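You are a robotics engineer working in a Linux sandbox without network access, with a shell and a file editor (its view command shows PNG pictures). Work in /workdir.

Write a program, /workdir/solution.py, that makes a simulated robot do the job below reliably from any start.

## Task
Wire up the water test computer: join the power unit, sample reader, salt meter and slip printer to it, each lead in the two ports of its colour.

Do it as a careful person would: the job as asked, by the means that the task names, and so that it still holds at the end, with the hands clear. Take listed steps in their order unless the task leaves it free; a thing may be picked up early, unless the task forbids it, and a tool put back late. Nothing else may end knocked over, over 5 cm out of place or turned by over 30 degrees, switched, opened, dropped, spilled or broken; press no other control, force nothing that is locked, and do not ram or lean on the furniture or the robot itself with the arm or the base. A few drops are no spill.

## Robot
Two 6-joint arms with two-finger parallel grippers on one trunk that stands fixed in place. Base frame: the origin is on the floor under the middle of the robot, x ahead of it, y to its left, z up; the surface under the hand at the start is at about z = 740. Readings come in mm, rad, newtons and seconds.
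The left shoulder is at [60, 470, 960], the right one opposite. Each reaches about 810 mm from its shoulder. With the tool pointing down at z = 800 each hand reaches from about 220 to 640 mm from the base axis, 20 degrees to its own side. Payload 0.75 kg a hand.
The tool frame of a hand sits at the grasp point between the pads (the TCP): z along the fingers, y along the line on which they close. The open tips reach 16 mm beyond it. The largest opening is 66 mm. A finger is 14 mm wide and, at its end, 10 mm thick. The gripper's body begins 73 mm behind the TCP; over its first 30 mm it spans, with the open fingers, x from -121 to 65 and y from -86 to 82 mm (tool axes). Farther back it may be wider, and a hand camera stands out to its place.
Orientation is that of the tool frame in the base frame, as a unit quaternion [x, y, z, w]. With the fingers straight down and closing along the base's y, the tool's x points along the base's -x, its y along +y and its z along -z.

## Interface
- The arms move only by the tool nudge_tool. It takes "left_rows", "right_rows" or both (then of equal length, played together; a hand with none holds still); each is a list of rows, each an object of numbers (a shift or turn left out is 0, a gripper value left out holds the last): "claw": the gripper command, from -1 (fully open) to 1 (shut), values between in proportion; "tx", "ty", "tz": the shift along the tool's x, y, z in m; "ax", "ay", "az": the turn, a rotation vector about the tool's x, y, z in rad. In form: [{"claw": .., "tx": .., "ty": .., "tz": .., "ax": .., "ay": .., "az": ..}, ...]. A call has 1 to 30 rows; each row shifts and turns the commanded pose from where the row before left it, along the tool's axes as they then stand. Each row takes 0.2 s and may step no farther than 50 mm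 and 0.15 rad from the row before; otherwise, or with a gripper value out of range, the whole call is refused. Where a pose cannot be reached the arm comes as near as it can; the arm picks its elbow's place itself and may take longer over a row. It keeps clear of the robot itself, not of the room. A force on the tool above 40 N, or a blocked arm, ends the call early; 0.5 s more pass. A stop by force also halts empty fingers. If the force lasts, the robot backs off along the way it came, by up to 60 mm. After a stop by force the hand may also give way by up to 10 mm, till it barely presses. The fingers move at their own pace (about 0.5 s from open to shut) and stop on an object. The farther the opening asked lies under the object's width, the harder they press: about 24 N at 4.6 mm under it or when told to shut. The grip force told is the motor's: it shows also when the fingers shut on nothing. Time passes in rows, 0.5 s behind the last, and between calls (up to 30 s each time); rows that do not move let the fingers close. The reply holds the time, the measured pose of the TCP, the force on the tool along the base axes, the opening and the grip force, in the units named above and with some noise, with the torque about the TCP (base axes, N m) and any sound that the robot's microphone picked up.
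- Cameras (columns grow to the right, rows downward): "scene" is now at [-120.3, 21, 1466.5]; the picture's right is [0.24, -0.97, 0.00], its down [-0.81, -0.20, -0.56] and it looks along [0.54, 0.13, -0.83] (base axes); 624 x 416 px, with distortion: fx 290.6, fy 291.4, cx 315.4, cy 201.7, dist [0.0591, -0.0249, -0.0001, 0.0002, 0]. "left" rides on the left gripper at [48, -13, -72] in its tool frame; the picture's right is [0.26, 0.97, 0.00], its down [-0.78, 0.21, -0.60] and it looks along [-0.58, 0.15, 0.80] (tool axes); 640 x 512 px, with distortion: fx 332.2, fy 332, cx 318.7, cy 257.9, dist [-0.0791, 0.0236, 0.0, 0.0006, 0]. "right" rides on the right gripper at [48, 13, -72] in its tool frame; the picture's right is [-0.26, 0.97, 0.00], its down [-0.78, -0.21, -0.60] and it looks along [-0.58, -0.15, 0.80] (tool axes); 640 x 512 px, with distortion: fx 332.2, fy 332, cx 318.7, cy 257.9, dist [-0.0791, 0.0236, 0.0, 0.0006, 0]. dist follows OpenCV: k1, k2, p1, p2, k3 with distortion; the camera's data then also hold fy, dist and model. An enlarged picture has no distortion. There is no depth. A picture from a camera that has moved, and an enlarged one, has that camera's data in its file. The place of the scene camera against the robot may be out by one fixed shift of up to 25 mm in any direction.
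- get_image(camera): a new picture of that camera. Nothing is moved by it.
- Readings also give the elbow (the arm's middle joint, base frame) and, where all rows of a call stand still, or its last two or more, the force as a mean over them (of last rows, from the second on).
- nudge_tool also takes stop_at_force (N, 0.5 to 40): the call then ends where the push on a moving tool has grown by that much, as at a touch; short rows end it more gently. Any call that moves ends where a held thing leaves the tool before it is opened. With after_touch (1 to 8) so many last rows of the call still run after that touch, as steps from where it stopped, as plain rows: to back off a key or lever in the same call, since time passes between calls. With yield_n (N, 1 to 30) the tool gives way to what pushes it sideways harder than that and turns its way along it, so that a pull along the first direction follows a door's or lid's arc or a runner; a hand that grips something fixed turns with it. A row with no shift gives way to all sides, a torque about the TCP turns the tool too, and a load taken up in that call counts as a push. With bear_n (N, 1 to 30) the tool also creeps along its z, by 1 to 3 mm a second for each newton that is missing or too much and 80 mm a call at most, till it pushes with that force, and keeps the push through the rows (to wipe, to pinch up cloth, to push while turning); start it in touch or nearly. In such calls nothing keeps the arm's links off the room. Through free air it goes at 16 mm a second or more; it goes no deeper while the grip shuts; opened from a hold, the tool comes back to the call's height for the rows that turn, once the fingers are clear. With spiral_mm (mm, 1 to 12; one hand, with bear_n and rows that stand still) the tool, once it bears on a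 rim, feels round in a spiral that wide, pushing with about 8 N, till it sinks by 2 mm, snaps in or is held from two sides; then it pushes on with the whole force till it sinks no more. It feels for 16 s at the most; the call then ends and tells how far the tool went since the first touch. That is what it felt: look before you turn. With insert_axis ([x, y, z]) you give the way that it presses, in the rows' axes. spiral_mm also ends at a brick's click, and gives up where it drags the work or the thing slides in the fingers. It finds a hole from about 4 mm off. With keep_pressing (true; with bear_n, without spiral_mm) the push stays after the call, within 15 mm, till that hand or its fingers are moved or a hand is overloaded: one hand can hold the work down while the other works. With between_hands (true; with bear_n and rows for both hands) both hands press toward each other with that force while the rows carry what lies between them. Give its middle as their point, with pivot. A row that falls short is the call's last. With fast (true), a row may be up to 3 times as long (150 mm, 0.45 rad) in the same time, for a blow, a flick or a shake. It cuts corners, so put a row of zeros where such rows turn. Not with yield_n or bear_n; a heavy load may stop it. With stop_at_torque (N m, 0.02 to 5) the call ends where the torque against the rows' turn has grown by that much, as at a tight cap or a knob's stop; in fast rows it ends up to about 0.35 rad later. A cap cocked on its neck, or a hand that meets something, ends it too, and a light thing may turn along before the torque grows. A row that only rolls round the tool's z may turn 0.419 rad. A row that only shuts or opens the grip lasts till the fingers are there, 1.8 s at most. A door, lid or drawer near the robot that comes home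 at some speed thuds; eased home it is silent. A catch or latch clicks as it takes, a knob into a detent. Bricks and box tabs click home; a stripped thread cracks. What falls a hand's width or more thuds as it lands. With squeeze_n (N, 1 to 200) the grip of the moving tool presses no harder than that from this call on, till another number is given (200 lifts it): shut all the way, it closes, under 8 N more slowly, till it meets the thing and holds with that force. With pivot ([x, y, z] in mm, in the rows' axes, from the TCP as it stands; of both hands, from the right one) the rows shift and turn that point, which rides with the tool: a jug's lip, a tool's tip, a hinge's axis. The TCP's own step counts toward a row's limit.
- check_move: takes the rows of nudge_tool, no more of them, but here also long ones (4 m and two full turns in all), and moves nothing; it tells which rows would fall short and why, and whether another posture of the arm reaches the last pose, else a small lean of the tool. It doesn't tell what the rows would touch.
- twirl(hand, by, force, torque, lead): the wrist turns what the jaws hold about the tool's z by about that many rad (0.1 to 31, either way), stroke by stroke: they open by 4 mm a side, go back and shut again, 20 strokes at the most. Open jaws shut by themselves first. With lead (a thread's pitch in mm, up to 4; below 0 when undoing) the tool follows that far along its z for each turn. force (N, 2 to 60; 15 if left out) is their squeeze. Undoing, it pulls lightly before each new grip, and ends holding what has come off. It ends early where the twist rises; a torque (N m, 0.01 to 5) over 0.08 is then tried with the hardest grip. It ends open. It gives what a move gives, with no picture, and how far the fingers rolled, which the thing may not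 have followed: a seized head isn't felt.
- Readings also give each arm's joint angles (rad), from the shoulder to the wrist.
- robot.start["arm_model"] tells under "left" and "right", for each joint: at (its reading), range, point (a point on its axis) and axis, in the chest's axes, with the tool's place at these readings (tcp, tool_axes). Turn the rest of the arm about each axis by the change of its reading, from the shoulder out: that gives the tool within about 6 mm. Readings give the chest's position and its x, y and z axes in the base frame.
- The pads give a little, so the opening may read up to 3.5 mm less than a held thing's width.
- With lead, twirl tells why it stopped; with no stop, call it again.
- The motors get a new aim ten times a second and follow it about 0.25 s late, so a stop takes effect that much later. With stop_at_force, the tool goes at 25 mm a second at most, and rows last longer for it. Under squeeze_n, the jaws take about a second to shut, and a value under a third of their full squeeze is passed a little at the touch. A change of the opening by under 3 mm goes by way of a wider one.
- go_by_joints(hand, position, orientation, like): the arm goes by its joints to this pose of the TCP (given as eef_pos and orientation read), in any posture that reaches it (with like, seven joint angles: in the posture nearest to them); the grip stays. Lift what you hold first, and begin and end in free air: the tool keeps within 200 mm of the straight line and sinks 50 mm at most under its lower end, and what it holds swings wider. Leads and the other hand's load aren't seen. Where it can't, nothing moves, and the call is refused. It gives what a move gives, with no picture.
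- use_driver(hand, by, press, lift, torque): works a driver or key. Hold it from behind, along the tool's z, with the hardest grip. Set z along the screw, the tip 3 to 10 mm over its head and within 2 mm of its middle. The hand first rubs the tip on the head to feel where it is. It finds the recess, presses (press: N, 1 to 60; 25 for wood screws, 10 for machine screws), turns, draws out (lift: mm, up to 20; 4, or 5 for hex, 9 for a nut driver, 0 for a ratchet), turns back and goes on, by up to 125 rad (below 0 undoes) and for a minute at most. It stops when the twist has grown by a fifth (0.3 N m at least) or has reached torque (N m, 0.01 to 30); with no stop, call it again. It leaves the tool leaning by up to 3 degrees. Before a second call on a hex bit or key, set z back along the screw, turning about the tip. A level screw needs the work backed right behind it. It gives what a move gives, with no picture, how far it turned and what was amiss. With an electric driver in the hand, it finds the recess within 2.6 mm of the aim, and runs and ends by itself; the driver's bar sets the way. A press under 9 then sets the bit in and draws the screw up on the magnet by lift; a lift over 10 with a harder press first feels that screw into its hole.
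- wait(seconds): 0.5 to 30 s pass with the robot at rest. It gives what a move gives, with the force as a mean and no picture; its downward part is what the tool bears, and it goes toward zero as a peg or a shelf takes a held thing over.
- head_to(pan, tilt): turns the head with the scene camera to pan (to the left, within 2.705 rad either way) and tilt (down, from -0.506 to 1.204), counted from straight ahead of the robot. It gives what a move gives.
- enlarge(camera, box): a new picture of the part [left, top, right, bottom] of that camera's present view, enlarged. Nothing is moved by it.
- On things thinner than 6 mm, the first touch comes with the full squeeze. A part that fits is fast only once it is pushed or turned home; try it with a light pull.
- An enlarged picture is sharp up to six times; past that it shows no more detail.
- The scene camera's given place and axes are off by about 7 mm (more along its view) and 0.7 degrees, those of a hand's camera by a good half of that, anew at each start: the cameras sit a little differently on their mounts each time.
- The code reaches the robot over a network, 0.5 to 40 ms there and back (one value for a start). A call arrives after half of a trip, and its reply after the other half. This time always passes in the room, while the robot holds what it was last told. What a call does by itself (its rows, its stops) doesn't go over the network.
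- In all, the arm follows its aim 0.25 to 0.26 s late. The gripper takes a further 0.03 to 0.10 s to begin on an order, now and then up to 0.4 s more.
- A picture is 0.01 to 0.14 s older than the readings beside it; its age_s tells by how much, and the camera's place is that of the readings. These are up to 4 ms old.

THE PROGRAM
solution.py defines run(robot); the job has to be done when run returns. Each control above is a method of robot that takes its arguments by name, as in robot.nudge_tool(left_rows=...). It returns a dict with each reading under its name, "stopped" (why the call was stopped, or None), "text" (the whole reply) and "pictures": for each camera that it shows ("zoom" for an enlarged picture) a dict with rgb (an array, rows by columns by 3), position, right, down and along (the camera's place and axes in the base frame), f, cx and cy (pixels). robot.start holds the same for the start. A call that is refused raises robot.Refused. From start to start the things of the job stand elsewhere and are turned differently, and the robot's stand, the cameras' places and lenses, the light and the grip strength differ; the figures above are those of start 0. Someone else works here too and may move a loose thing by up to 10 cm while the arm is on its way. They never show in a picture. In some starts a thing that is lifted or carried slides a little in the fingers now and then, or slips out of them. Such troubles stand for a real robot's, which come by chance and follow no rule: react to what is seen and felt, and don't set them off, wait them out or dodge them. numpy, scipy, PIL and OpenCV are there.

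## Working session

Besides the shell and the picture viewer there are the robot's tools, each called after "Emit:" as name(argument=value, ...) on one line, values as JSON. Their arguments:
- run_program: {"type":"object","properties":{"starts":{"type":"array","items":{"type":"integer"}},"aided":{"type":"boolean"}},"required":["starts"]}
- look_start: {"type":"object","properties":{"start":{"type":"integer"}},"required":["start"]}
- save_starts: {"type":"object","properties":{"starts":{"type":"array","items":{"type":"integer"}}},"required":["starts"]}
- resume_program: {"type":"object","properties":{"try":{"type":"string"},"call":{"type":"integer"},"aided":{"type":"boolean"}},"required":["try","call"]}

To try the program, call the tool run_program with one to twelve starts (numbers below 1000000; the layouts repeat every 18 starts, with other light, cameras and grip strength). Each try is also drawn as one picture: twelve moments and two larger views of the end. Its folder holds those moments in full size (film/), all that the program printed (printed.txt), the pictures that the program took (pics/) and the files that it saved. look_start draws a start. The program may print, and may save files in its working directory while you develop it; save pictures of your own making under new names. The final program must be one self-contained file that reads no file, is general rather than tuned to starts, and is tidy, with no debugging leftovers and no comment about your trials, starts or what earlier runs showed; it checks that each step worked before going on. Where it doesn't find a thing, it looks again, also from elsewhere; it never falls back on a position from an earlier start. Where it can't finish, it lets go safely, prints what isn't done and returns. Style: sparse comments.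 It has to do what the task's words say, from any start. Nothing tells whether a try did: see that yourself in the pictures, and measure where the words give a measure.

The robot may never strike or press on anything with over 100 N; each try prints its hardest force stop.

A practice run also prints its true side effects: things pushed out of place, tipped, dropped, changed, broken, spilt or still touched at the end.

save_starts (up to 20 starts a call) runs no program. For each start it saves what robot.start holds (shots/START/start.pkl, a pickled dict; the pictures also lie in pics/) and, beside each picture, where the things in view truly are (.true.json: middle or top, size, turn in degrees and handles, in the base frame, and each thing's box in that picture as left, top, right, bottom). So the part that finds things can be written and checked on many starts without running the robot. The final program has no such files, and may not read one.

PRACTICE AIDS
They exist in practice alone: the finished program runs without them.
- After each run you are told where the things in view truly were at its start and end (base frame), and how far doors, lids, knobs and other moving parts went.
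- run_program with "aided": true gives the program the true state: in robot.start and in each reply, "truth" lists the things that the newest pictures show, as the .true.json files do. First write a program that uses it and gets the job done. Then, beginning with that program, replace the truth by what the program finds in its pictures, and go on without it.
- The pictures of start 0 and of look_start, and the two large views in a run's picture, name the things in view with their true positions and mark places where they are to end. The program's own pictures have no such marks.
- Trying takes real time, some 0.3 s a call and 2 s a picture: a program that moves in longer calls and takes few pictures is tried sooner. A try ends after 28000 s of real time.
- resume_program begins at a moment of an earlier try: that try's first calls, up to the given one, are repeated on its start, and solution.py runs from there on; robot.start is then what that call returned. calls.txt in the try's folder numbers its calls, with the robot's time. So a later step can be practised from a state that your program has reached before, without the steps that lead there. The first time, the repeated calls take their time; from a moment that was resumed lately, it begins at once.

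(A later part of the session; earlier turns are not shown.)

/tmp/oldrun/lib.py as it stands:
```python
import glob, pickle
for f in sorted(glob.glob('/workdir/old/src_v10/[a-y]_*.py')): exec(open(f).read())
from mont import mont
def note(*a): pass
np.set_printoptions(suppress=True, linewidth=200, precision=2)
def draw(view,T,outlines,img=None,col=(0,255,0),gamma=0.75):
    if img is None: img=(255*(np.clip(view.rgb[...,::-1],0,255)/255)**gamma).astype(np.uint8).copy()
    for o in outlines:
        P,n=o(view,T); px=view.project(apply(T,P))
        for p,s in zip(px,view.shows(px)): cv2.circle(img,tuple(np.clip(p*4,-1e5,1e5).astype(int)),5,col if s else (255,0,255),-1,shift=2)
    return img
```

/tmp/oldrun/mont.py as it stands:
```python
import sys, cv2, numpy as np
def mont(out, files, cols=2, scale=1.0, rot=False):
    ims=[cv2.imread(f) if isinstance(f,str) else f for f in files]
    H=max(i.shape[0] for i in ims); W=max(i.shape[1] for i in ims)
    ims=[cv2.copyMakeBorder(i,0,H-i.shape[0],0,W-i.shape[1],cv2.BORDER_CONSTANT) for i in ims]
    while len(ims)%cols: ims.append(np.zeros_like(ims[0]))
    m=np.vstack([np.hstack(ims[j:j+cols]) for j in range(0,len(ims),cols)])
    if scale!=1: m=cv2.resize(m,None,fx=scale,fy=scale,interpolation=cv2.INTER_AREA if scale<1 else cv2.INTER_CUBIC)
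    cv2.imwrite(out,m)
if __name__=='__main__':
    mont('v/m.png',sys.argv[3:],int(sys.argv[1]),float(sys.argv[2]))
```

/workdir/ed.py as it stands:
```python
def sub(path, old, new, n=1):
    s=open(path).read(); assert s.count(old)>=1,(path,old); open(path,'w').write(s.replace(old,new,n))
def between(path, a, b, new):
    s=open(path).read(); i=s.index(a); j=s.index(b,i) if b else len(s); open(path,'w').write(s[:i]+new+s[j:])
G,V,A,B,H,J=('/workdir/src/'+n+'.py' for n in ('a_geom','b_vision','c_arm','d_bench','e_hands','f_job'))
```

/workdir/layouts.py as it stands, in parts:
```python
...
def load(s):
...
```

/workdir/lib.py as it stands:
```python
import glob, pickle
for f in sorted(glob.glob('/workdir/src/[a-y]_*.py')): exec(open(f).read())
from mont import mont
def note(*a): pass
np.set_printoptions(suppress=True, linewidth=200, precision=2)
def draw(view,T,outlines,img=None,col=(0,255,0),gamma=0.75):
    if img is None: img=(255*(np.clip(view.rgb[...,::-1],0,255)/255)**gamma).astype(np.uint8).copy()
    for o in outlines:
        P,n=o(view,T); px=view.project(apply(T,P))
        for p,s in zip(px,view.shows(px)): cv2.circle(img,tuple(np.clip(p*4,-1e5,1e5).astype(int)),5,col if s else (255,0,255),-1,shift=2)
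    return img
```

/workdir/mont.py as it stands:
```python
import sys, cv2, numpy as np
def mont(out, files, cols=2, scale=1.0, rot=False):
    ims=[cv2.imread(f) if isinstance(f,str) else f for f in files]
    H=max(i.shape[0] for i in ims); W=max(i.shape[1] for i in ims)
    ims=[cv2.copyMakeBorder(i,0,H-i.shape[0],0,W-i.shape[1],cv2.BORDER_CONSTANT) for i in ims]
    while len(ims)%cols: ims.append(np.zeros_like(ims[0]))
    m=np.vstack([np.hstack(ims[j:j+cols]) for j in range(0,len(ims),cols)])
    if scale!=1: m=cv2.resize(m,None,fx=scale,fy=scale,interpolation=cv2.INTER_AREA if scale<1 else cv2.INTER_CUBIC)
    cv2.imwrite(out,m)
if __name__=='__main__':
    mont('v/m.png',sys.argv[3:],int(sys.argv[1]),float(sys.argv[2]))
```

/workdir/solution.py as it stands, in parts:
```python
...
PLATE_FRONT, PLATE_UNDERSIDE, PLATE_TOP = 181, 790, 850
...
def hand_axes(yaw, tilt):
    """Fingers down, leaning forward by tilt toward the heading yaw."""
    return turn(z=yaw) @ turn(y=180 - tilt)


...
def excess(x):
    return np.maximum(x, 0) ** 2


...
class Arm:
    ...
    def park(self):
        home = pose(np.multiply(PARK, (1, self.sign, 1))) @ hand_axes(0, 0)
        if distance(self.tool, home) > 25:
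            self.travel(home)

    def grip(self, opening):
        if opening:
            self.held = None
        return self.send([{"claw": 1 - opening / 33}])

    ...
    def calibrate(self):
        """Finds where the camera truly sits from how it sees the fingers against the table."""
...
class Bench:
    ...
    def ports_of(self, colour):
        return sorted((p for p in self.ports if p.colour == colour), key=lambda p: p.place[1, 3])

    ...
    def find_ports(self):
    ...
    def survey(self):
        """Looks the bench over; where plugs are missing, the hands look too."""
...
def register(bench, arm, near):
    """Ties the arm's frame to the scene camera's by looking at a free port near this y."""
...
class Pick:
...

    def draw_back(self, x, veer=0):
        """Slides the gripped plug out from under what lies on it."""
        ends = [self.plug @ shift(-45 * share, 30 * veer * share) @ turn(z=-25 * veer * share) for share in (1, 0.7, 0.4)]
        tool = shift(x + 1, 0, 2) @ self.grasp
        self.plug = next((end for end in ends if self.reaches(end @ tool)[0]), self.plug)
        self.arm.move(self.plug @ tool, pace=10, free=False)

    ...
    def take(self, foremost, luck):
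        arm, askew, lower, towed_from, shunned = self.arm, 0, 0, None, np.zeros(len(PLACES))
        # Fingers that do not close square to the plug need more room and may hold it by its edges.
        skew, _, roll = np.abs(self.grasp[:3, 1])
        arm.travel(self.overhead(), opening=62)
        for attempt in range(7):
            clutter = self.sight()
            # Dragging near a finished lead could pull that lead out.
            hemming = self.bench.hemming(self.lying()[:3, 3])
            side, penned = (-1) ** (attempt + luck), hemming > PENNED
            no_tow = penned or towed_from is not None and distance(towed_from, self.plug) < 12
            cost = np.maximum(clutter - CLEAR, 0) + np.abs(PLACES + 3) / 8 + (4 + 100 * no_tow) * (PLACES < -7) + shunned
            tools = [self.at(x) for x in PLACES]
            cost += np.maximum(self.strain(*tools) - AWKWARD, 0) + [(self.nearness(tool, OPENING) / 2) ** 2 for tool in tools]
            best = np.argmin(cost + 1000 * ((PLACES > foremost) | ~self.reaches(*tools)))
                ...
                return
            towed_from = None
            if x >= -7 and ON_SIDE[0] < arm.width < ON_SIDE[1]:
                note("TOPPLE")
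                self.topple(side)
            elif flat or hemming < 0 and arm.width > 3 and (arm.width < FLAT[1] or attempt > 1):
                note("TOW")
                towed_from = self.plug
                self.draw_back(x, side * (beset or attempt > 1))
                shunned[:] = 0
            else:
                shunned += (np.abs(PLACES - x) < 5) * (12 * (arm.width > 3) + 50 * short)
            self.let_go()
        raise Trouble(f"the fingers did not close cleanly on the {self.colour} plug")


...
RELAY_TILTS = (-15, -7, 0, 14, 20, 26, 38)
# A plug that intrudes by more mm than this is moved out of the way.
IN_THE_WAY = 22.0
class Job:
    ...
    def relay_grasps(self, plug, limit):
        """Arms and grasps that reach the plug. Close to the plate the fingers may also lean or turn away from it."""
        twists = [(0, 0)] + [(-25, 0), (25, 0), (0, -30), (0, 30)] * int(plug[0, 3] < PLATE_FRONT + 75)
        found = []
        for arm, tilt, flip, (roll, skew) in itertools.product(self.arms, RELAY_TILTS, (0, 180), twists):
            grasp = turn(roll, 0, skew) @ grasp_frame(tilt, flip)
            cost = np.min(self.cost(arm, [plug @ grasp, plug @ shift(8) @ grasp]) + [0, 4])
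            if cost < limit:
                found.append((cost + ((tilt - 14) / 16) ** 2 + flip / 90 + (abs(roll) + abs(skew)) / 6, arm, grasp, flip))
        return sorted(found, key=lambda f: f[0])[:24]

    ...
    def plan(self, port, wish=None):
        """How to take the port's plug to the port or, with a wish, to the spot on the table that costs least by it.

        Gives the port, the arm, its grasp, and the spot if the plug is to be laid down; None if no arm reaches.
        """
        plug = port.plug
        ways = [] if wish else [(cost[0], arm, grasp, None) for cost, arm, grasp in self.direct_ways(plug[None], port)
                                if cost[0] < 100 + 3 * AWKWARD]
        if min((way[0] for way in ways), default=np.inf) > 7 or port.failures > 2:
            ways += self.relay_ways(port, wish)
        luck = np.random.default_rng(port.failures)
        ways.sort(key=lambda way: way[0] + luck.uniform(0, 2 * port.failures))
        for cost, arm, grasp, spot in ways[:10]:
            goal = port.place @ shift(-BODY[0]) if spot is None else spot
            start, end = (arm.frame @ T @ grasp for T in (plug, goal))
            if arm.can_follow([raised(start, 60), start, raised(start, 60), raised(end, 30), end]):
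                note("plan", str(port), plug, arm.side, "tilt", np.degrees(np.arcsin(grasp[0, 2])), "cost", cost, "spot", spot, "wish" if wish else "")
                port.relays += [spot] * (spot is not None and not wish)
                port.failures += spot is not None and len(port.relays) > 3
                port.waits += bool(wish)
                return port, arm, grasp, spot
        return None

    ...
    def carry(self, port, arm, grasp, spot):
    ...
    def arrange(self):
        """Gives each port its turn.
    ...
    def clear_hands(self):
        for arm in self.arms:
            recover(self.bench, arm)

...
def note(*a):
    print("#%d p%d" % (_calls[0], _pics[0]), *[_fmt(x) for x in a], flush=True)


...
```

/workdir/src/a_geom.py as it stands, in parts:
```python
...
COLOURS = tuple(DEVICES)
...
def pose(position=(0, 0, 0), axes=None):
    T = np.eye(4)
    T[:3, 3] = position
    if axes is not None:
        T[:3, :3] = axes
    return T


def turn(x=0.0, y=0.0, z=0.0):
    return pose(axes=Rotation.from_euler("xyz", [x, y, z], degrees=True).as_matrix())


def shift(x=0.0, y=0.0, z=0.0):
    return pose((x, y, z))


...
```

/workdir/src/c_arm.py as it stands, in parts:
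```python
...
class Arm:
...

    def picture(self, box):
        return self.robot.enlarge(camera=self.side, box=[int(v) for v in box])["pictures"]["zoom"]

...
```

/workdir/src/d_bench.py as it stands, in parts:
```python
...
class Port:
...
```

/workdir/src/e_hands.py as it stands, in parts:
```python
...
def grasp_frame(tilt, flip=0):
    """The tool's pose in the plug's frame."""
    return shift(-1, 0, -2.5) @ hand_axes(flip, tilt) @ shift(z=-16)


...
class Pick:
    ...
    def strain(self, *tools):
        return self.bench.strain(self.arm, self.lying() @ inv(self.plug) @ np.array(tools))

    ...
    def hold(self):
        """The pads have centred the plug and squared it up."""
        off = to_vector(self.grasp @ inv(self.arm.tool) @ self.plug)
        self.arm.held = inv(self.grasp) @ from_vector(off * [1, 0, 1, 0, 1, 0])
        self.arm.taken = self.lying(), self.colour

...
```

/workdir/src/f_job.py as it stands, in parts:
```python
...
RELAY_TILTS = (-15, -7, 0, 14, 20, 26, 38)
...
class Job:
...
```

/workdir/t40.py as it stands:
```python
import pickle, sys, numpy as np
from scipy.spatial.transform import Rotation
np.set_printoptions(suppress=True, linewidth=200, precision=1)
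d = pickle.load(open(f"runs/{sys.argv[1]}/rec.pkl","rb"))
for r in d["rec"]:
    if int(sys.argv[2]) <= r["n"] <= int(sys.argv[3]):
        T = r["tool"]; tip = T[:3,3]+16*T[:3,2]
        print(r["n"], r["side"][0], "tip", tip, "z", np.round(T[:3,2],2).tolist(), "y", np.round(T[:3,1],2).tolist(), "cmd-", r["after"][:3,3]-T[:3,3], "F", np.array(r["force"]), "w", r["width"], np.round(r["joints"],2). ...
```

```bash
cd /workdir && cp -r src old/src_v12 && cat > t41.py <<'E'
from layouts import *
import lib,sys
class R:
    Refused=Exception
r=R(); s=1; r.start=pickle.load(open(f'shots/{s}/start.pkl','rb')); job=Job(r); b=job.bench
ports,st,T=load(s); C=ports['red'][1]
for c in COLOURS:
    for P in ports[c]: p=Port(c,P); p.on_computer=abs(P[1,3]-C[1,3])<130; b.ports.append(p)
def best(plug,twists,tilts=RELAY_TILTS):
    found=[]
    for arm,tilt,flip,(roll,skew) in itertools.product(job.arms,tilts,(0,180),twists):
        g=turn(roll,0,skew)@grasp_frame(tilt,flip)
        cost=np.min(b.strain(arm,[plug@g,plug@shift(8)@g])+[0,4])
        found.append((cost+(abs(roll)+abs(skew))/6+100*(cost>10),cost,arm.side[0],tilt,flip,roll,skew))
    return min(found)
for name,tw in (("roll12,skew30",[(0,0),(12,0),(-12,0),(0,30),(0,-30)]),("+skew55",[(r,s) for r in (0,12,-12) for s in (0,30,-30,55,-55) if not (r and s)])):
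  print(name)
  for y in (-54,):
    for x in (195,205,220,235,250,265,280):
        print(y,x,' | '.join('%4.0f %s%3d f%d r%3d s%3d'%(lambda f:(min(f[1],999),f[2],f[3],f[4]//180,f[5],f[6]))(best(pose((x,y,747.5))@turn(z=h),tw)) for h in (0,25,50,70,90,120)))
E
python3 t41.py
```

```text
roll12,skew30
-54 195    2 r-15 f0 r  0 s  0 |    4 r-15 f0 r  0 s-30 |   20 l-15 f0 r  0 s-30 |   65 l 38 f1 r  0 s-30 |  160 r 38 f0 r  0 s 30 |   52 r 38 f0 r  0 s 30
-54 205    2 r-15 f0 r  0 s  0 |    4 r-15 f0 r 12 s  0 |    4 l-15 f0 r  0 s-30 |   27 l 38 f1 r  0 s-30 |   77 r 38 f0 r  0 s 30 |   20 r-15 f1 r  0 s 30
-54 220    0 r-15 f0 r  0 s  0 |    0 r-15 f0 r 12 s  0 |    2 r-15 f0 r 12 s  0 |    8 r-15 f0 r  0 s-30 |   22 r  0 f0 r 12 s  0 |    7 r 26 f0 r 12 s  0
-54 235    0 r-15 f0 r  0 s  0 |    2 l-15 f0 r  0 s  0 |    0 r-15 f0 r 12 s  0 |    0 r  0 f0 r 12 s  0 |    0 r  0 f0 r 12 s  0 |    0 l  0 f1 r 12 s  0
-54 250    0 r-15 f0 r  0 s  0 |    0 l-15 f0 r  0 s  0 |    0 r-15 f0 r 12 s  0 |    0 r-15 f0 r 12 s  0 |    0 r  0 f0 r 12 s  0 |    0 l  0 f1 r 12 s  0
-54 265    0 r-15 f0 r  0 s  0 |    0 r-15 f0 r  0 s  0 |    2 r-15 f0 r  0 s  0 |    0 r-15 f0 r 12 s  0 |    0 l 26 f1 r 12 s  0 |    0 l  0 f1 r 12 s  0
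-54 280    0 l 14 f0 r  0 s  0 |    0 r-15 f0 r  0 s  0 |    0 r-15 f0 r  0 s  0 |    0 r-15 f0 r  0 s  0 |    0 l 14 f1 r  0 s  0 |    1 r-15 f1 r  0 s  0
+skew55
-54 195    2 r-15 f0 r  0 s  0 |    4 r-15 f0 r  0 s-30 |    4 r-15 f0 r  0 s-55 |   15 l-15 f0 r  0 s-55 |   60 r 38 f0 r  0 s 55 |    4 r-15 f1 r  0 s 55
-54 205    2 r-15 f0 r  0 s  0 |    4 r-15 f0 r 12 s  0 |    4 l-15 f0 r  0 s-30 |    4 l-15 f0 r  0 s-55 |   24 r 38 f0 r  0 s 55 |    2 r-15 f1 r  0 s 55
-54 220    0 r-15 f0 r  0 s  0 |    0 r-15 f0 r 12 s  0 |    2 r-15 f0 r 12 s  0 |    2 l-15 f0 r  0 s-55 |    8 l-15 f0 r  0 s-55 |    7 r 26 f0 r 12 s  0
-54 235    0 r-15 f0 r  0 s  0 |    2 l-15 f0 r  0 s  0 |    0 r-15 f0 r 12 s  0 |    0 r  0 f0 r 12 s  0 |    0 r  0 f0 r 12 s  0 |    0 l  0 f1 r 12 s  0
-54 250    0 r-15 f0 r  0 s  0 |    0 l-15 f0 r  0 s  0 |    0 r-15 f0 r 12 s  0 |    0 r-15 f0 r 12 s  0 |    0 r  0 f0 r 12 s  0 |    0 l  0 f1 r 12 s  0
-54 265    0 r-15 f0 r  0 s  0 |    0 r-15 f0 r  0 s  0 |    2 r-15 f0 r  0 s  0 |    0 r-15 f0 r 12 s  0 |    0 l 26 f1 r 12 s  0 |    0 l  0 f1 r 12 s  0
-54 280    0 l 14 f0 r  0 s  0 |    0 r-15 f0 r  0 s  0 |    0 r-15 f0 r  0 s  0 |    0 r-15 f0 r  0 s  0 |    0 l 14 f1 r  0 s  0 |    1 r-15 f1 r  0 s  0
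```

```bash
cd /workdir && python3 - <<'E'
from ed import *
sub(J,"""[(-25, 0), (25, 0), (0, -30), (0, 30)] * int(plug[0, 3] < PLATE_FRONT + 75)""","""TWISTS * int(plug[0, 3] < PLATE_FRONT + 85)""")
sub(J,"grasp = turn(roll, 0, skew) @ grasp_frame(tilt, flip)","grasp = shift(z=abs(roll) / 8) @ turn(roll, 0, skew) @ grasp_frame(tilt, flip)")
sub(J,"(abs(roll) + abs(skew)) / 6","abs(roll) / 4 + abs(skew) / 6")
sub(J,"# A plug that intrudes","TWISTS = [(-12, 0), (12, 0), (0, -30), (0, 30), (0, -55), (0, 55)]\n# A plug that intrudes")
sub(H,'''    def draw_back(self, x, veer=0):
        """Slides the gripped plug out from under what lies on it."""
        ends = [self.plug @ shift(-45 * share, 30 * veer * share) @ turn(z=-25 * veer * share) for share in (1, 0.7, 0.4)]
''','''    def draw_back(self, x, veer=0, room=0):
        """Slides the gripped plug out from under what lies on it, keeping so much room to the plate."""
        ends = [self.plug @ shift(-45 * share, 30 * veer * share) @ turn(z=-25 * veer * share) for share in (1, 0.7, 0.4)]
        ends = [end for end in ends if end[0, 3] > PLATE_FRONT + room] or [shift(40) @ self.plug]
''')
sub(H,"self.draw_back(x, side * (beset or attempt > 1))","self.draw_back(x, side * (beset or attempt > 1), 55)")
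sub(H,"for attempt in range(7):\n            clutter","for attempt in range(3 if skew + roll > 0.1 else 7):\n            clutter")
sub(J,'''"tilt", np.degrees(np.arcsin(grasp[0, 2])), "cost"''','''"tilt", np.degrees(np.arcsin(grasp[0, 2])), grasp[:3, 1], "cost"''')
E
cat > test_hook.py <<'E'

def _work(self):
    bench = self.bench
    for arm in self.arms: arm.park()
    for arm in self.arms: arm.calibrate(); arm.park()
    bench.find_ports()
    for arm in self.arms: register(bench, arm, 190 * arm.sign); arm.park()
    rng = np.random.default_rng(int(bench.ports[0].place[1, 3] * 100))
    for k, colour in enumerate(["red", "blue"] * 3):
        try:
            bench.sightings = []
            bench.survey(); self.arrange()
            sign = 1 if colour == "red" else -1
            port = next(p for p in bench.ports_of(colour) if p.on_computer)
            port.relays, port.failures = [], 0
            want = pose((240, port.place[1, 3] - sign * 110, 747.5)) @ turn(z=sign * rng.uniform(55, 88))
            ways = [(c + 2 * self.cost(arm, want @ g)[0], arm, g) for c, arm, g, flip in self.relay_grasps(port.plug, 100) if not flip]
            ways += [(6 + self.cost(arm, [port.plug @ g, want @ g]).sum(), arm, g) for arm in self.arms for t in (-15, 0) for g in [shift(z=1.5) @ turn(12 * sign) @ grasp_frame(t)]]
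            c, arm, g = min(ways, key=lambda w: w[0])
            note("TEST bring", colour, port.plug, want, c, g[:3, 1])
            self.carry(port, arm, g, want)
            push = rng.uniform(0, 28)
            at = lambda x, z: arm.frame @ pose((x, want[1, 3], z)) @ hand_axes(0, -15) @ shift(z=-16)
            arm.move(at(275, 800)); arm.grip(0); arm.move(at(275, 745), rest=2); arm.move(at(256 - push, 745), pace=5); arm.move(at(275, 800)); arm.grip(62)
            for again in range(5):
                try:
                    bench.survey(); self.arrange()
                    move = self.plan(port, lambda spots: excess((300 - spots[:, 0, 3]) / 10))
                    note("TEST fetch", colour, again, port.plug, move is not None)
                    if move is None: break
                    self.carry(*move)
                    note("TEST fetched")
                    break
                except self.faults as t: note("TEST trouble", str(t)); self.clear_hands()
        except self.faults as t: note("TEST setup trouble", str(t)); self.clear_hands()
    bench.survey()
Job.work = _work
E
cat build.sh; ./build.sh && cat test_hook.py >> solution.py && python3 -c "import solution"
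```

```text
#!/bin/bash
cd /workdir; cat src/[a-y]_*.py src/z_debug.py > solution.py; python3 -m py_compile solution.py
```

Emit:
run_program(starts=[1,2,7,13])

```text
start 1: the program crashed; ended at 500 s after 317 calls; force stops 0; side effects: lab red lead a is still touched; picture: runs/041_start1/film.png
truly, at the start (base frame, mm): blue lead middle [264.0, 435.0, 743.0]; blue plug middle [396.0, 491.0, 747.0], turned -100.0 degrees; blue plug middle [370.0, 339.0, 747.0], turned -100.0 degrees; black lead middle [285.0, 63.0, 744.0]; black plug middle [391.0, 155.0, 747.0], turned -82.0 degrees; black plug middle [418.0, 4.0, 747.0], turned -82.0 degrees; yellow lead middle [256.0, 14.0, 743.0]; yellow plug middle [397.0, 51.0, 747.0], turned -107.0 degrees; yellow plug middle [349.0, -96.0, 747.0], turned -108.0 degrees; red lead middle [287.0, -207.0, 743.0]; red plug middle [415.0, -139.0, 747.0], turned -94.0 degrees; red plug middle [403.0, -293.0, 747.0], turned -94.0 degrees; sample reader middle [549.0, 330.0, 791.0], turned -91.0 degrees; test computer middle [546.0, 98.0, 877.0], turned -91.0 degrees; salt meter middle [551.0, -127.0, 780.0], turned -94.0 degrees; power unit middle [536.0, 469.0, 783.0], turned -93.0 degrees
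truly, at the end (base frame, mm): blue lead middle [149.0, 96.0, 454.0]; blue plug middle [189.0, 62.0, 415.0], turned 140.0 degrees; blue plug middle [137.0, 107.0, 268.0], turned 138.0 degrees; black lead middle [294.0, 97.0, 744.0]; black plug middle [390.0, 164.0, 747.0], turned -99.0 degrees; black plug middle [436.0, 10.0, 747.0], turned -101.0 degrees; yellow lead middle [268.0, 105.0, 743.0]; yellow plug middle [392.0, 57.0, 747.0], turned -138.0 degrees; yellow plug middle [339.0, 8.0, 747.0], turned -112.0 degrees; red lead middle [157.0, 77.0, 647.0]; red plug middle [175.0, 77.0, 759.0], turned -69.0 degrees; red plug middle [185.0, 48.0, 757.0], turned -130.0 degrees; power unit middle [536.0, 469.0, 783.0], turned -93.0 degrees; sample reader middle [549.0, 330.0, 791.0], turned -91.0 degrees; slip printer middle [533.0, -280.0, 805.0], turned -96.0 degrees; reagent tablet box middle [300.0, 790.0, 748.0], turned 7.0 degrees

Traceback (most recent call last):
  File "solution.py", line 1901, in run
    try: _run(_Robot(robot))
         ~~~~^^^^^^^^^^^^^^^
  File "solution.py", line 1808, in run
    job.work()
    ~~~~~~~~^^
  File "solution.py", line 1933, in _work
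    move = self.plan(port, lambda spots: excess((300 - spots[:, 0, 3]) / 10))
  File "solution.py", line 1614, in plan
    ways += self.relay_ways(port, wish)
  File "solution.py", line 1578, in relay_ways
    spots, costs, swept = self.bench.clear_spots(plug, port.colour)
                          ~~~~~~~~~~~~~~~~~~~~~~^^^^^^^^^^^^^^^^^^^
  File "solution.py", line 1085, in clear_spots
    x, y, _ = np.moveaxis(apply(inv(plug), MAP), -1, 0)
                                ~~~^^^^^^
  File "solution.py", line 64, in inv
    return pose(-T[:3, :3].T @ T[:3, 3], T[:3, :3].T)
                 ~^^^^^^^^
TypeError: 'NoneType' object is not subscriptable

start 2: the program crashed; ended at 237 s after 153 calls; force stops 0; side effects: lab red lead a on the floor; lab red lead b on the floor; picture: runs/041_start2/film.png
truly, at the start (base frame, mm): blue lead middle [210.0, 312.0, 743.0]; blue plug middle [324.0, 399.0, 747.0], turned -85.0 degrees; blue plug middle [336.0, 246.0, 747.0], turned -85.0 degrees; black lead middle [239.0, 22.0, 744.0]; black plug middle [367.0, 87.0, 747.0], turned -96.0 degrees; black plug middle [351.0, -66.0, 747.0], turned -95.0 degrees; yellow lead middle [255.0, -72.0, 743.0]; yellow plug middle [388.0, -16.0, 747.0], turned -99.0 degrees; yellow plug middle [363.0, -168.0, 747.0], turned -99.0 degrees; red lead middle [249.0, -307.0, 743.0]; red plug middle [370.0, -227.0, 747.0], turned -89.0 degrees; red plug middle [373.0, -381.0, 747.0], turned -89.0 degrees; salt meter middle [528.0, -221.0, 780.0], turned -93.0 degrees; test computer middle [552.0, 9.0, 877.0], turned -90.0 degrees; sample reader middle [543.0, 245.0, 791.0], turned -87.0 degrees; slip printer middle [536.0, -376.0, 805.0], turned -95.0 degrees
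truly, at the end (base frame, mm): blue lead middle [143.0, 146.0, 725.0]; blue plug middle [288.0, 125.0, 747.0], turned -112.0 degrees; blue plug middle [216.0, 118.0, 748.0], turned -76.0 degrees; black lead middle [237.0, -5.0, 744.0]; black plug middle [366.0, 86.0, 747.0], turned -83.0 degrees; black plug middle [346.0, -72.0, 747.0], turned -78.0 degrees; yellow lead middle [252.0, -95.0, 743.0]; yellow plug middle [386.0, -17.0, 747.0], turned -86.0 degrees; yellow plug middle [364.0, -169.0, 747.0], turned -91.0 degrees; red plug middle [419.0, -477.0, 8.0], turned -78.0 degrees; reagent tablet box middle [300.0, 690.0, 748.0], turned 7.0 degrees; power unit middle [534.0, 417.0, 783.0], turned -81.0 degrees; slip printer middle [536.0, -376.0, 805.0], turned -95.0 degrees; sample reader middle [543.0, 245.0, 791.0], turned -87.0 degrees; white mailer right inner wall middle [319.0, 807.0, 741.0], turned to 0.0 degrees (shut 90.0, open 0.0); salt meter middle [528.0, -221.0, 780.0], turned -93.0 degrees
truly, parts that move: white mailer right inner wall turns from 90 (shut) to 0 (open) degrees: 0 at the start, 0 to 0 on the way, 0 at the end

Traceback (most recent call last):
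  File "solution.py", line 1901, in run
    try: _run(_Robot(robot))
         ~~~~^^^^^^^^^^^^^^^
  File "solution.py", line 1808, in run
    job.work()
    ~~~~~~~~^^
  File "solution.py", line 1922, in _work
    ways = [(c + 2 * self.cost(arm, want @ g)[0], arm, g) for c, arm, g, flip in self.relay_grasps(port.plug, 100) if not flip]
                                                                                 ~~~~~~~~~~~~~~~~~^^^^^^^^^^^^^^^^
  File "solution.py", line 1566, in relay_grasps
    twists = [(0, 0)] + TWISTS * int(plug[0, 3] < PLATE_FRONT + 85)
                                     ~~~~^^^^^^
TypeError: 'NoneType' object is not subscriptable

start 7: the program ran to its end; ended at 597 s after 390 calls; force stops 0; side effects: none; picture: runs/041_start7/film.png
truly, at the start (base frame, mm): blue lead middle [254.0, 195.0, 743.0]; blue plug middle [367.0, 282.0, 747.0], turned -85.0 degrees; blue plug middle [380.0, 129.0, 747.0], turned -85.0 degrees; black lead middle [173.0, 86.0, 744.0]; black plug middle [294.0, 154.0, 748.0], turned -96.0 degrees; black plug middle [291.0, -2.0, 747.0], turned -97.0 degrees; yellow lead middle [220.0, 39.0, 743.0]; yellow plug middle [364.0, 28.0, 747.0], turned -126.0 degrees; yellow plug middle [272.0, -95.0, 747.0], turned -127.0 degrees; red lead middle [118.0, -272.0, 739.0]; red plug middle [249.0, -212.0, 747.0], turned -97.0 degrees; red plug middle [230.0, -364.0, 747.0], turned -97.0 degrees; test computer middle [505.0, 0.0, 877.0], turned -90.0 degrees; sample reader middle [492.0, 248.0, 791.0], turned -87.0 degrees; salt meter middle [490.0, -231.0, 780.0], turned -95.0 degrees; power unit middle [493.0, 399.0, 783.0], turned -91.0 degrees
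truly, at the end (base frame, mm): blue lead middle [264.0, 82.0, 747.0]; blue plug middle [353.0, 262.0, 747.0], turned -44.0 degrees; blue plug middle [368.0, -30.0, 748.0], turned -76.0 degrees; black lead middle [172.0, 83.0, 744.0]; black plug middle [298.0, 150.0, 748.0], turned -88.0 degrees; black plug middle [288.0, -3.0, 747.0], turned -99.0 degrees; yellow lead middle [230.0, 21.0, 743.0]; yellow plug middle [357.0, 55.0, 747.0], turned -125.0 degrees; yellow plug middle [310.0, -126.0, 747.0], turned -122.0 degrees; red lead middle [172.0, -134.0, 744.0]; red plug middle [303.0, -27.0, 748.0], turned -98.0 degrees; red plug middle [227.0, -327.0, 747.0], turned -151.0 degrees; slip printer middle [496.0, -382.0, 805.0], turned -93.0 degrees; power unit middle [493.0, 399.0, 783.0], turned -91.0 degrees; reagent tablet box middle [250.0, 690.0, 748.0], turned 7.0 degrees; sample reader middle [492.0, 248.0, 791.0], turned -87.0 degrees
Not done: no plug is surely home in the black port of the power unit, the black port of the computer, the blue port of the sample reader, the blue port of the computer, the red port of the salt meter, the red port of the computer, the yellow port of the slip printer, the yellow port of the computer.

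start 13: the program ran to its end; ended at 469 s after 295 calls; force stops 0; side effects: none; picture: runs/041_start13/film.png
truly, at the start (base frame, mm): blue lead middle [249.0, 338.0, 743.0]; blue plug middle [368.0, 417.0, 747.0], turned -89.0 degrees; blue plug middle [370.0, 263.0, 747.0], turned -89.0 degrees; black lead middle [252.0, 119.0, 744.0]; black plug middle [402.0, 142.0, 747.0], turned -113.0 degrees; black plug middle [326.0, 7.0, 747.0], turned -112.0 degrees; yellow lead middle [237.0, 53.0, 743.0]; yellow plug middle [379.0, 81.0, 747.0], turned -110.0 degrees; yellow plug middle [324.0, -63.0, 747.0], turned -111.0 degrees; red lead middle [280.0, -157.0, 743.0]; red plug middle [420.0, -119.0, 747.0], turned -107.0 degrees; red plug middle [375.0, -266.0, 747.0], turned -107.0 degrees; test computer middle [551.0, 6.0, 877.0], turned -89.0 degrees; sample reader middle [541.0, 237.0, 791.0], turned -91.0 degrees; salt meter middle [547.0, -206.0, 780.0], turned -90.0 degrees; power unit middle [550.0, 399.0, 783.0], turned -93.0 degrees
truly, at the end (base frame, mm): blue lead middle [235.0, 243.0, 744.0]; blue plug middle [362.0, 395.0, 747.0], turned -60.0 degrees; blue plug middle [302.0, 74.0, 747.0], turned -124.0 degrees; black lead middle [254.0, 124.0, 744.0]; black plug middle [402.0, 142.0, 747.0], turned -112.0 degrees; black plug middle [326.0, 7.0, 747.0], turned -112.0 degrees; yellow lead middle [236.0, 68.0, 743.0]; yellow plug middle [363.0, 90.0, 747.0], turned -124.0 degrees; yellow plug middle [324.0, -63.0, 747.0], turned -113.0 degrees; red lead middle [223.0, -225.0, 743.0]; red plug middle [305.0, -120.0, 747.0], turned -83.0 degrees; red plug middle [374.0, -267.0, 747.0], turned -74.0 degrees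; reagent tablet box middle [300.0, 690.0, 748.0], turned 7.0 degrees; power unit middle [550.0, 399.0, 783.0], turned -93.0 degrees; slip printer middle [555.0, -376.0, 805.0], turned -90.0 degrees; white mailer right inner wall middle [319.0, 807.0, 741.0], turned to 0.0 degrees (shut 90.0, open 0.0)
truly, parts that move: white mailer right inner wall turns from 90 (shut) to 0 (open) degrees: 0 at the start, 0 to 0 on the way, 0 at the end
Not done: no plug is surely home in the black port of the power unit, the black port of the computer, the blue port of the sample reader, the blue port of the computer, the red port of the salt meter, the red port of the computer, the yellow port of the slip printer, the yellow port of the computer.
```

```bash
cd /workdir && ./build.sh && for s in 1 2 7 13; do echo "== $s"; grep -h "TEST\|plan\|miss\|grip\|TOW\|Trouble\|!!" runs/041_start$s/log.txt | sed 's/the \([a-z]*\) port of the/\1/' | cut -c1-150 | head -48; done
```

```text
== 1
#38 p2 TEST bring red <426 -157 747 y-3> <240 3 747 y87> 298.65 [0.0 1.0 0.2]
#44 p4 miss [-1.2 0.1 -0.1]
#45 p4 grip -3.00 0 18.20
#72 p8 plan red computer <227 27 747 y86> left tilt -8.54 [0.8 0.6 0.0] cost 53.64 spot <316 12 747 y0> wish
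#72 p8 TEST fetch red 0 <227 27 747 y86> True
#78 p10 miss [0.5 -0.0 -0.2]
#79 p10 grip 3.00 0 0.10
#87 p12 miss [1.2 -3.0 5.3]
#89 p12 grip -5.00 0 33.70
#89 p12 TOW
#98 p14 miss [-0.2 -1.0 0.2]
#99 p14 grip -3.00 0 33.50
#105 p14 TEST fetched
#110 p14 !! ['heard: thud']
#119 p18 TEST bring blue <383 322 747 y-9> <240 160 747 y-75> 143.58 [0.0 1.0 -0.2]
#125 p20 miss [-0.8 -1.4 -0.4]
#126 p20 grip -23.00 0 17.10
#126 p20 TOW
#135 p22 miss [2.3 -0.0 0.3]
#137 p22 grip -7.00 0 16.80
#162 p26 TEST fetch blue 0 <217 165 747 y-87> False
#175 p30 TEST bring red <327 447 747 y26> <240 3 747 y60> 133.98 [0.0 1.0 0.2]
#181 p32 miss [-1.7 0.2 0.0]
#182 p32 grip -23.00 0 7.30
#182 p32 TOW
#191 p34 miss [0.1 0.7 0.0]
#192 p34 grip -23.00 0 16.90
#192 p34 TOW
#201 p36 miss [0.5 0.3 0.1]
#202 p36 grip -3.00 0 17.20
#232 p41 plan red computer <248 144 747 y-59> left tilt 0.00 [0.0 1.0 -0.2] cost 38.41 spot <328 192 747 y0> wish
#232 p41 TEST fetch red 0 <248 144 747 y-59> True
#238 p43 miss [0.2 -0.5 -0.3]
#239 p43 grip -3.00 0 14.20
#248 p45 miss [-0.3 0.2 0.0]
#249 p45 grip -1.00 0 17.90
#254 p45 TEST fetched
#268 p49 TEST bring blue <213 160 747 y-87> <240 160 747 y-87> 212.46 [0.0 1.0 -0.2]
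#269 p49 TEST setup trouble the left arm fell short
#285 p53 TEST bring red <332 189 747 y6> <240 3 747 y69> 10.55 [0.0 1.0 0.2]
#291 p55 miss [0.6 -0.9 -0.4]
#292 p55 grip -3.00 0 17.10
== 2
#28 p2 TEST bring red <379 -241 747 y3> <240 -83 747 y79> 305.78 [0.0 1.0 0.0]
#34 p4 miss [-2.0 -1.0 -1.9]
#36 p4 grip -3.00 0 17.00
#62 p8 plan red computer <229 -79 747 y83> right tilt -8.54 [0.8 0.6 0.0] cost 43.74 spot <292 -114 747 y18> wish
#62 p8 TEST fetch red 0 <229 -79 747 y83> True
#68 p10 miss [1.1 0.6 2.8]
#70 p10 grip -7.00 0 33.50
#76 p10 TEST fetched
#86 p12 !! ['heard: thud, thud, thud']
#88 p13 !! ['heard: thud']
#90 p14 TEST bring blue <340 229 747 y6> <240 74 747 y-83> 7.63 [0.0 1.0 -0.2]
#96 p16 miss [1.2 1.1 0.5]
#97 p16 grip -3.00 0 17.40
#123 p20 plan blue computer <329 345 747 y9> left tilt 14.00 [0.0 1.0 0.0] cost 14.46 spot <292 102 747 y0> wish
#123 p20 TEST fetch blue 0 <329 345 747 y9> True
#129 p22 miss [0.4 -1.6 0.2]
#130 p22 grip -3.00 0 17.20
#135 p22 TEST fetched
== 7
#32 p3 TEST bring red <237 -203 747 y-6> <240 -65 747 y66> 6.00 [0.0 1.0 0.2]
#38 p5 miss [-0.1 -0.7 1.4]
#40 p5 grip -3.00 0 18.30
#64 p7 plan red computer <219 -59 747 y42> right tilt -7.00 [0.0 1.0 0.2] cost 36.59 spot <256 -42 747 y0> wish
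#64 p7 TEST fetch red 0 <219 -59 747 y42> True
#70 p9 miss [-1.7 -2.2 -2.2]
#72 p9 grip -17.00 0 17.30
#72 p9 TOW
#81 p11 miss [0.9 1.0 0.3]
#82 p11 grip -7.00 0 17.00
#88 p11 TEST fetched
#96 p12 TEST bring blue <368 143 747 y6> <240 91 747 y-85> 177.47 [0.0 1.0 -0.2]
#102 p14 miss [1.0 -0.9 0.8]
#103 p14 grip -3.00 0 18.10
#120 p14 plan blue computer <240 63 747 y-56> left tilt 0.00 [0.0 1.0 -0.2] cost 27.30 spot <280 48 747 y0> wish
#120 p14 TEST fetch blue 0 <240 63 747 y-56> True
#126 p16 miss [-0.5 -0.7 -0.8]
#127 p16 grip -17.00 0 18.70
#127 p16 TOW
#136 p18 miss [-0.4 0.3 2.4]
#138 p18 grip -7.00 0 18.10
#144 p18 TEST fetched
#152 p19 TEST bring red <251 -28 747 y15> <240 -65 747 y73> 3.77 [0.0 1.0 0.2]
#158 p21 miss [0.4 2.7 0.9]
#160 p21 grip 9.00 0 16.90
#185 p23 plan red computer <226 -52 747 y29> right tilt 0.00 [0.0 1.0 0.2] cost 31.42 spot <328 -24 747 y-36> wish
#185 p23 TEST fetch red 0 <226 -52 747 y29> True
#191 p25 miss [-0.8 -0.4 0.7]
#192 p25 grip -1.00 0 17.50
#197 p25 TEST fetched
#205 p26 TEST bring blue <289 30 747 y-15> <240 91 747 y-67> 14.15 [0.0 1.0 -0.2]
#211 p28 miss [0.0 -0.2 4.2]
#213 p28 grip 1.00 0 17.10
#233 p29 plan blue computer <221 63 747 y-56> left tilt 0.00 [0.0 1.0 -0.2] cost 22.21 spot <280 66 747 y0> wish
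#233 p29 TEST fetch blue 0 <221 63 747 y-56> True
#239 p31 miss [0.3 -0.3 0.4]
#240 p31 grip -7.00 0 18.10
#246 p31 TEST fetched
#254 p32 TEST bring red <326 -14 747 y-6> <240 -65 747 y59> 14.15 [0.0 1.0 0.2]
#260 p34 miss [0.4 -0.5 -0.3]
#261 p34 grip -3.00 0 17.00
#291 p39 plan red computer <218 -61 747 y18> right tilt -7.00 [0.0 1.0 0.2] cost 28.64 spot <292 -42 747 y-36> wish
#291 p39 TEST fetch red 0 <218 -61 747 y18> True
#297 p41 miss [1.2 1.1 0.7]
#298 p41 grip 9.00 0 17.20
#303 p41 TEST fetched
#317 p45 TEST bring blue <288 50 747 y-9> <240 91 747 y-81> 14.15 [0.0 1.0 -0.2]
#323 p47 miss [0.0 0.2 0.2]
== 13
#33 p2 TEST bring red <401 -99 747 y-18> <240 -58 747 y61> 20.66 [0.0 1.0 0.0]
#39 p4 miss [0.0 -1.9 -1.2]
#40 p4 grip -3.00 0 17.20
#66 p8 plan red computer <205 -65 747 y53> right tilt -7.00 [0.0 1.0 0.2] cost 22.10 spot <280 -96 747 y0> wish
#66 p8 TEST fetch red 0 <205 -65 747 y53> True
#72 p10 miss [2.2 -0.6 0.7]
#73 p10 grip -3.00 0 18.00
#79 p10 TEST fetched
#83 p10 TEST bring blue <357 277 747 y0> <240 100 747 y-55> 143.52 [0.0 1.0 -0.2]
#89 p12 miss [0.0 -0.2 0.1]
#90 p12 grip -3.00 0 17.80
#110 p13 plan blue computer <217 112 747 y-72> left tilt 0.00 [0.0 1.0 -0.2] cost 28.21 spot <268 66 747 y-18> wish
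#110 p13 TEST fetch blue 0 <217 112 747 y-72> True
#116 p15 miss [1.0 -0.4 -0.7]
#117 p15 grip -3.00 0 17.20
#123 p15 TEST fetched
#127 p15 TEST bring red <288 -100 747 y3> <240 -58 747 y61> 6.00 [0.0 1.0 0.2]
#133 p17 miss [1.7 -0.1 -0.3]
#134 p17 grip -3.00 0 18.10
#154 p18 plan red computer <228 -63 747 y48> right tilt 0.00 [0.0 1.0 0.2] cost 21.00 spot <280 -96 747 y0> wish
#154 p18 TEST fetch red 0 <228 -63 747 y48> True
#160 p20 miss [0.5 -0.0 -1.2]
#161 p20 grip -3.00 0 17.00
#167 p20 TEST fetched
#171 p20 TEST bring blue <264 75 747 y-39> <240 100 747 y-87> 3.85 [0.0 1.0 -0.2]
#177 p22 miss [1.8 -0.7 1.0]
#178 p22 grip -5.00 0 18.30
#195 p22 plan blue computer <228 107 747 y-75> left tilt 0.00 [0.0 1.0 -0.2] cost 33.66 spot <256 84 747 y-36> wish
#195 p22 TEST fetch blue 0 <228 107 747 y-75> True
#201 p24 miss [1.4 0.9 -0.1]
#202 p24 grip -3.00 0 17.30
#208 p24 TEST fetched
#212 p24 TEST bring red <288 -100 747 y6> <240 -58 747 y73> 6.00 [0.0 1.0 0.2]
#218 p26 miss [0.2 -0.2 0.2]
#219 p26 grip -3.00 0 18.30
#235 p26 plan red computer <239 -63 747 y51> right tilt 0.00 [0.0 1.0 0.2] cost 20.97 spot <280 -96 747 y0> wish
#235 p26 TEST fetch red 0 <239 -63 747 y51> True
#241 p28 miss [0.5 -0.1 0.3]
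#242 p28 grip -3.00 0 18.60
#248 p28 TEST fetched
#252 p28 TEST bring blue <252 90 747 y-45> <240 100 747 y-64> 3.77 [0.0 1.0 -0.2]
#258 p30 miss [0.1 0.1 -0.9]
#259 p30 grip -3.00 0 17.80
#276 p30 plan blue computer <228 110 747 y-66> left tilt 0.00 [0.0 1.0 -0.2] cost 13.61 spot <292 84 747 y-18> wish
#276 p30 TEST fetch blue 0 <228 110 747 y-66> True
#282 p32 miss [0.4 -2.1 0.7]
#283 p32 grip -3.00 0 17.90
#289 p32 TEST fetched
```

```bash
cd /workdir && python3 t40.py 041_start2 69 88 | cut -c1-135; grep -n "grip(3" src/*.py
```

```text
69 r tip [217.3 -73.9 744.9] z [-0.23, -0.12, -0.97] y [-0.47, 0.88, -0.0] cmd- [-2.3  0.5 -4. ] F [ -4.7 -14.4   8.9] w 46.5 [1.12, 0.
70 r tip [216.  -72.6 744.8] z [-0.23, -0.12, -0.97] y [-0.47, 0.88, 0.0] cmd- [-0.4 -0.  -1.8] F [-3.5 -9.7  8. ] w 33.5 [1.12, 0.72, 
71 r tip [ 209.8 -115.   744.9] z [-0.23, -0.11, -0.97] y [-0.47, 0.88, 0.01] cmd- [ 4.4 -1.9  7.7] F [ 6.1 13.4 -1.2] w 33.5 [1.09, 0.
72 r tip [272.1 -96.8 756.1] z [-0.21, 0.15, -0.97] y [0.6, 0.8, -0.0] cmd- [ 0.5 -2.  -1.4] F [1.7 3.1 4. ] w 33.5 [0.92, 0.58, 1.78, 
73 r tip [272.3 -96.7 747.2] z [-0.21, 0.15, -0.97] y [0.6, 0.8, -0.0] cmd- [ 3.6  2.4 -0.9] F [-7.8 -9.9  7.2] w 33.5 [0.92, 0.61, 1.7
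74 r tip [272.8 -96.2 747.1] z [-0.21, 0.16, -0.97] y [0.6, 0.8, -0.0] cmd- [-0.4 -0.5  0.1] F [-0.5 -1.2  4. ] w 33.5 [0.92, 0.61, 1.7
75 r tip [272.5 -96.3 747.1] z [-0.21, 0.15, -0.97] y [0.6, 0.8, -0.0] cmd- [-0.2 -0.4  0.1] F [-3.  -4.1  3.7] w 33.8 [0.92, 0.61, 1.7
76 r tip [270.2 -97.8 784. ] z [-0.22, 0.15, -0.96] y [0.6, 0.8, -0.01] cmd- [ 6.1  6.1 16.4] F [-0.1 -1.  -7.9] w 33.8 [0.92, 0.52, 1.
77 r tip [ 285.  -478.8  957.7] z [-0.01, 0.02, -1.0] y [0.0, 1.0, 0.02] cmd- [ 1.6 -2.   9.2] F [ 1.5  1.2 -9.4] w 33.8 [-0.05, -0.39,
81 l tip [278.3 397.7 920.4] z [-0.42, -0.01, -0.91] y [-0.01, 1.0, -0.0] cmd- [1.2 0.7 0.4] F [-10.1   2.4  -2.5] w 65.9 [0.23, -0.02,
83 l tip [277.  144.3 915.4] z [-0.42, 0.0, -0.91] y [-0.0, 1.0, 0.01] cmd- [ 0.6 -6.1  4.6] F [-9.5  9.8 -2.4] w 65.9 [0.81, 0.39, 1.5
85 l tip [287.6 475.5 965.7] z [0.0, -0.01, -1.0] y [0.01, 1.0, -0.01] cmd- [1.3 5.6 1.2] F [10.1  0.4  4.1] w 65.9 [-0.03, -0.4, 2.24,
86 r tip [ 279.4 -401.5  923.6] z [-0.42, 0.0, -0.91] y [-0.0, 1.0, 0.0] cmd- [ 0.1  3.  -2.8] F [-10.9  -3.7  -1.9] w 65.6 [0.22, -0.0
88 r tip [ 279.3 -141.5  917.4] z [-0.42, -0.01, -0.91] y [-0.0, 1.0, -0.01] cmd- [-1.6  3.2  2.6] F [-10.3  -9.8  -1.8] w 65.6 [0.82, 
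src/e_hands.py:123:        self.arm.grip(30)
src/e_hands.py:188:    arm.grip(30)
src/e_hands.py:325:        arm.grip(30)
src/e_hands.py:413:            arm.grip(34)
```

```bash
cd /workdir && python3 - <<'E'
from ed import *
sub(A,'''    def picture(self, box):''','''    def loosen(self):
        """Opens the fingers just enough to clear what they hold."""
        self.grip(float(np.clip(self.width + 13, 30, 66)))

    def picture(self, box):''')
sub(H,"self.arm.grip(30)","self.arm.loosen()")
sub(H,"arm.grip(30)","arm.loosen()",2)
sub(H,"arm.grip(34)","arm.loosen()")
E
grep -n "loosen" src/*.py; ./build.sh; python3 t25.py 7 1 | cut -c1-400
```

```text
src/c_arm.py:198:    def loosen(self):
src/e_hands.py:123:        self.arm.loosen()
src/e_hands.py:188:    arm.loosen()
src/e_hands.py:325:        arm.loosen()
src/e_hands.py:413:            arm.loosen()
src/f_job.py:249:        """Goes over all plugs that are in, since a tug on a lead loosens a plug without a sound."""
 7 redLw(198,-132,0°r-15) redRr(114,-132,89°r-15) redR bluRw(78,84,0°l20) bluRw(66,-42,-18°l20) bluL blaR blaL yelLr(90,12,0°l14) yelL yelRr(162,-60,0°r-7) yelR bluR redLr(162,-42,0°r-15) redL
 1 redLw(196,-249,0°r20) redLw(220,-213,0°r0) yelRw(136,-159,0°r14) redR bluRw(168,74,0°l14) bluL blaLw(108,74,0°l14) blaLw(96,146,0°l14) blaR blaL yelL yelR bluR redLr(153,-87,18°r0) redL
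```

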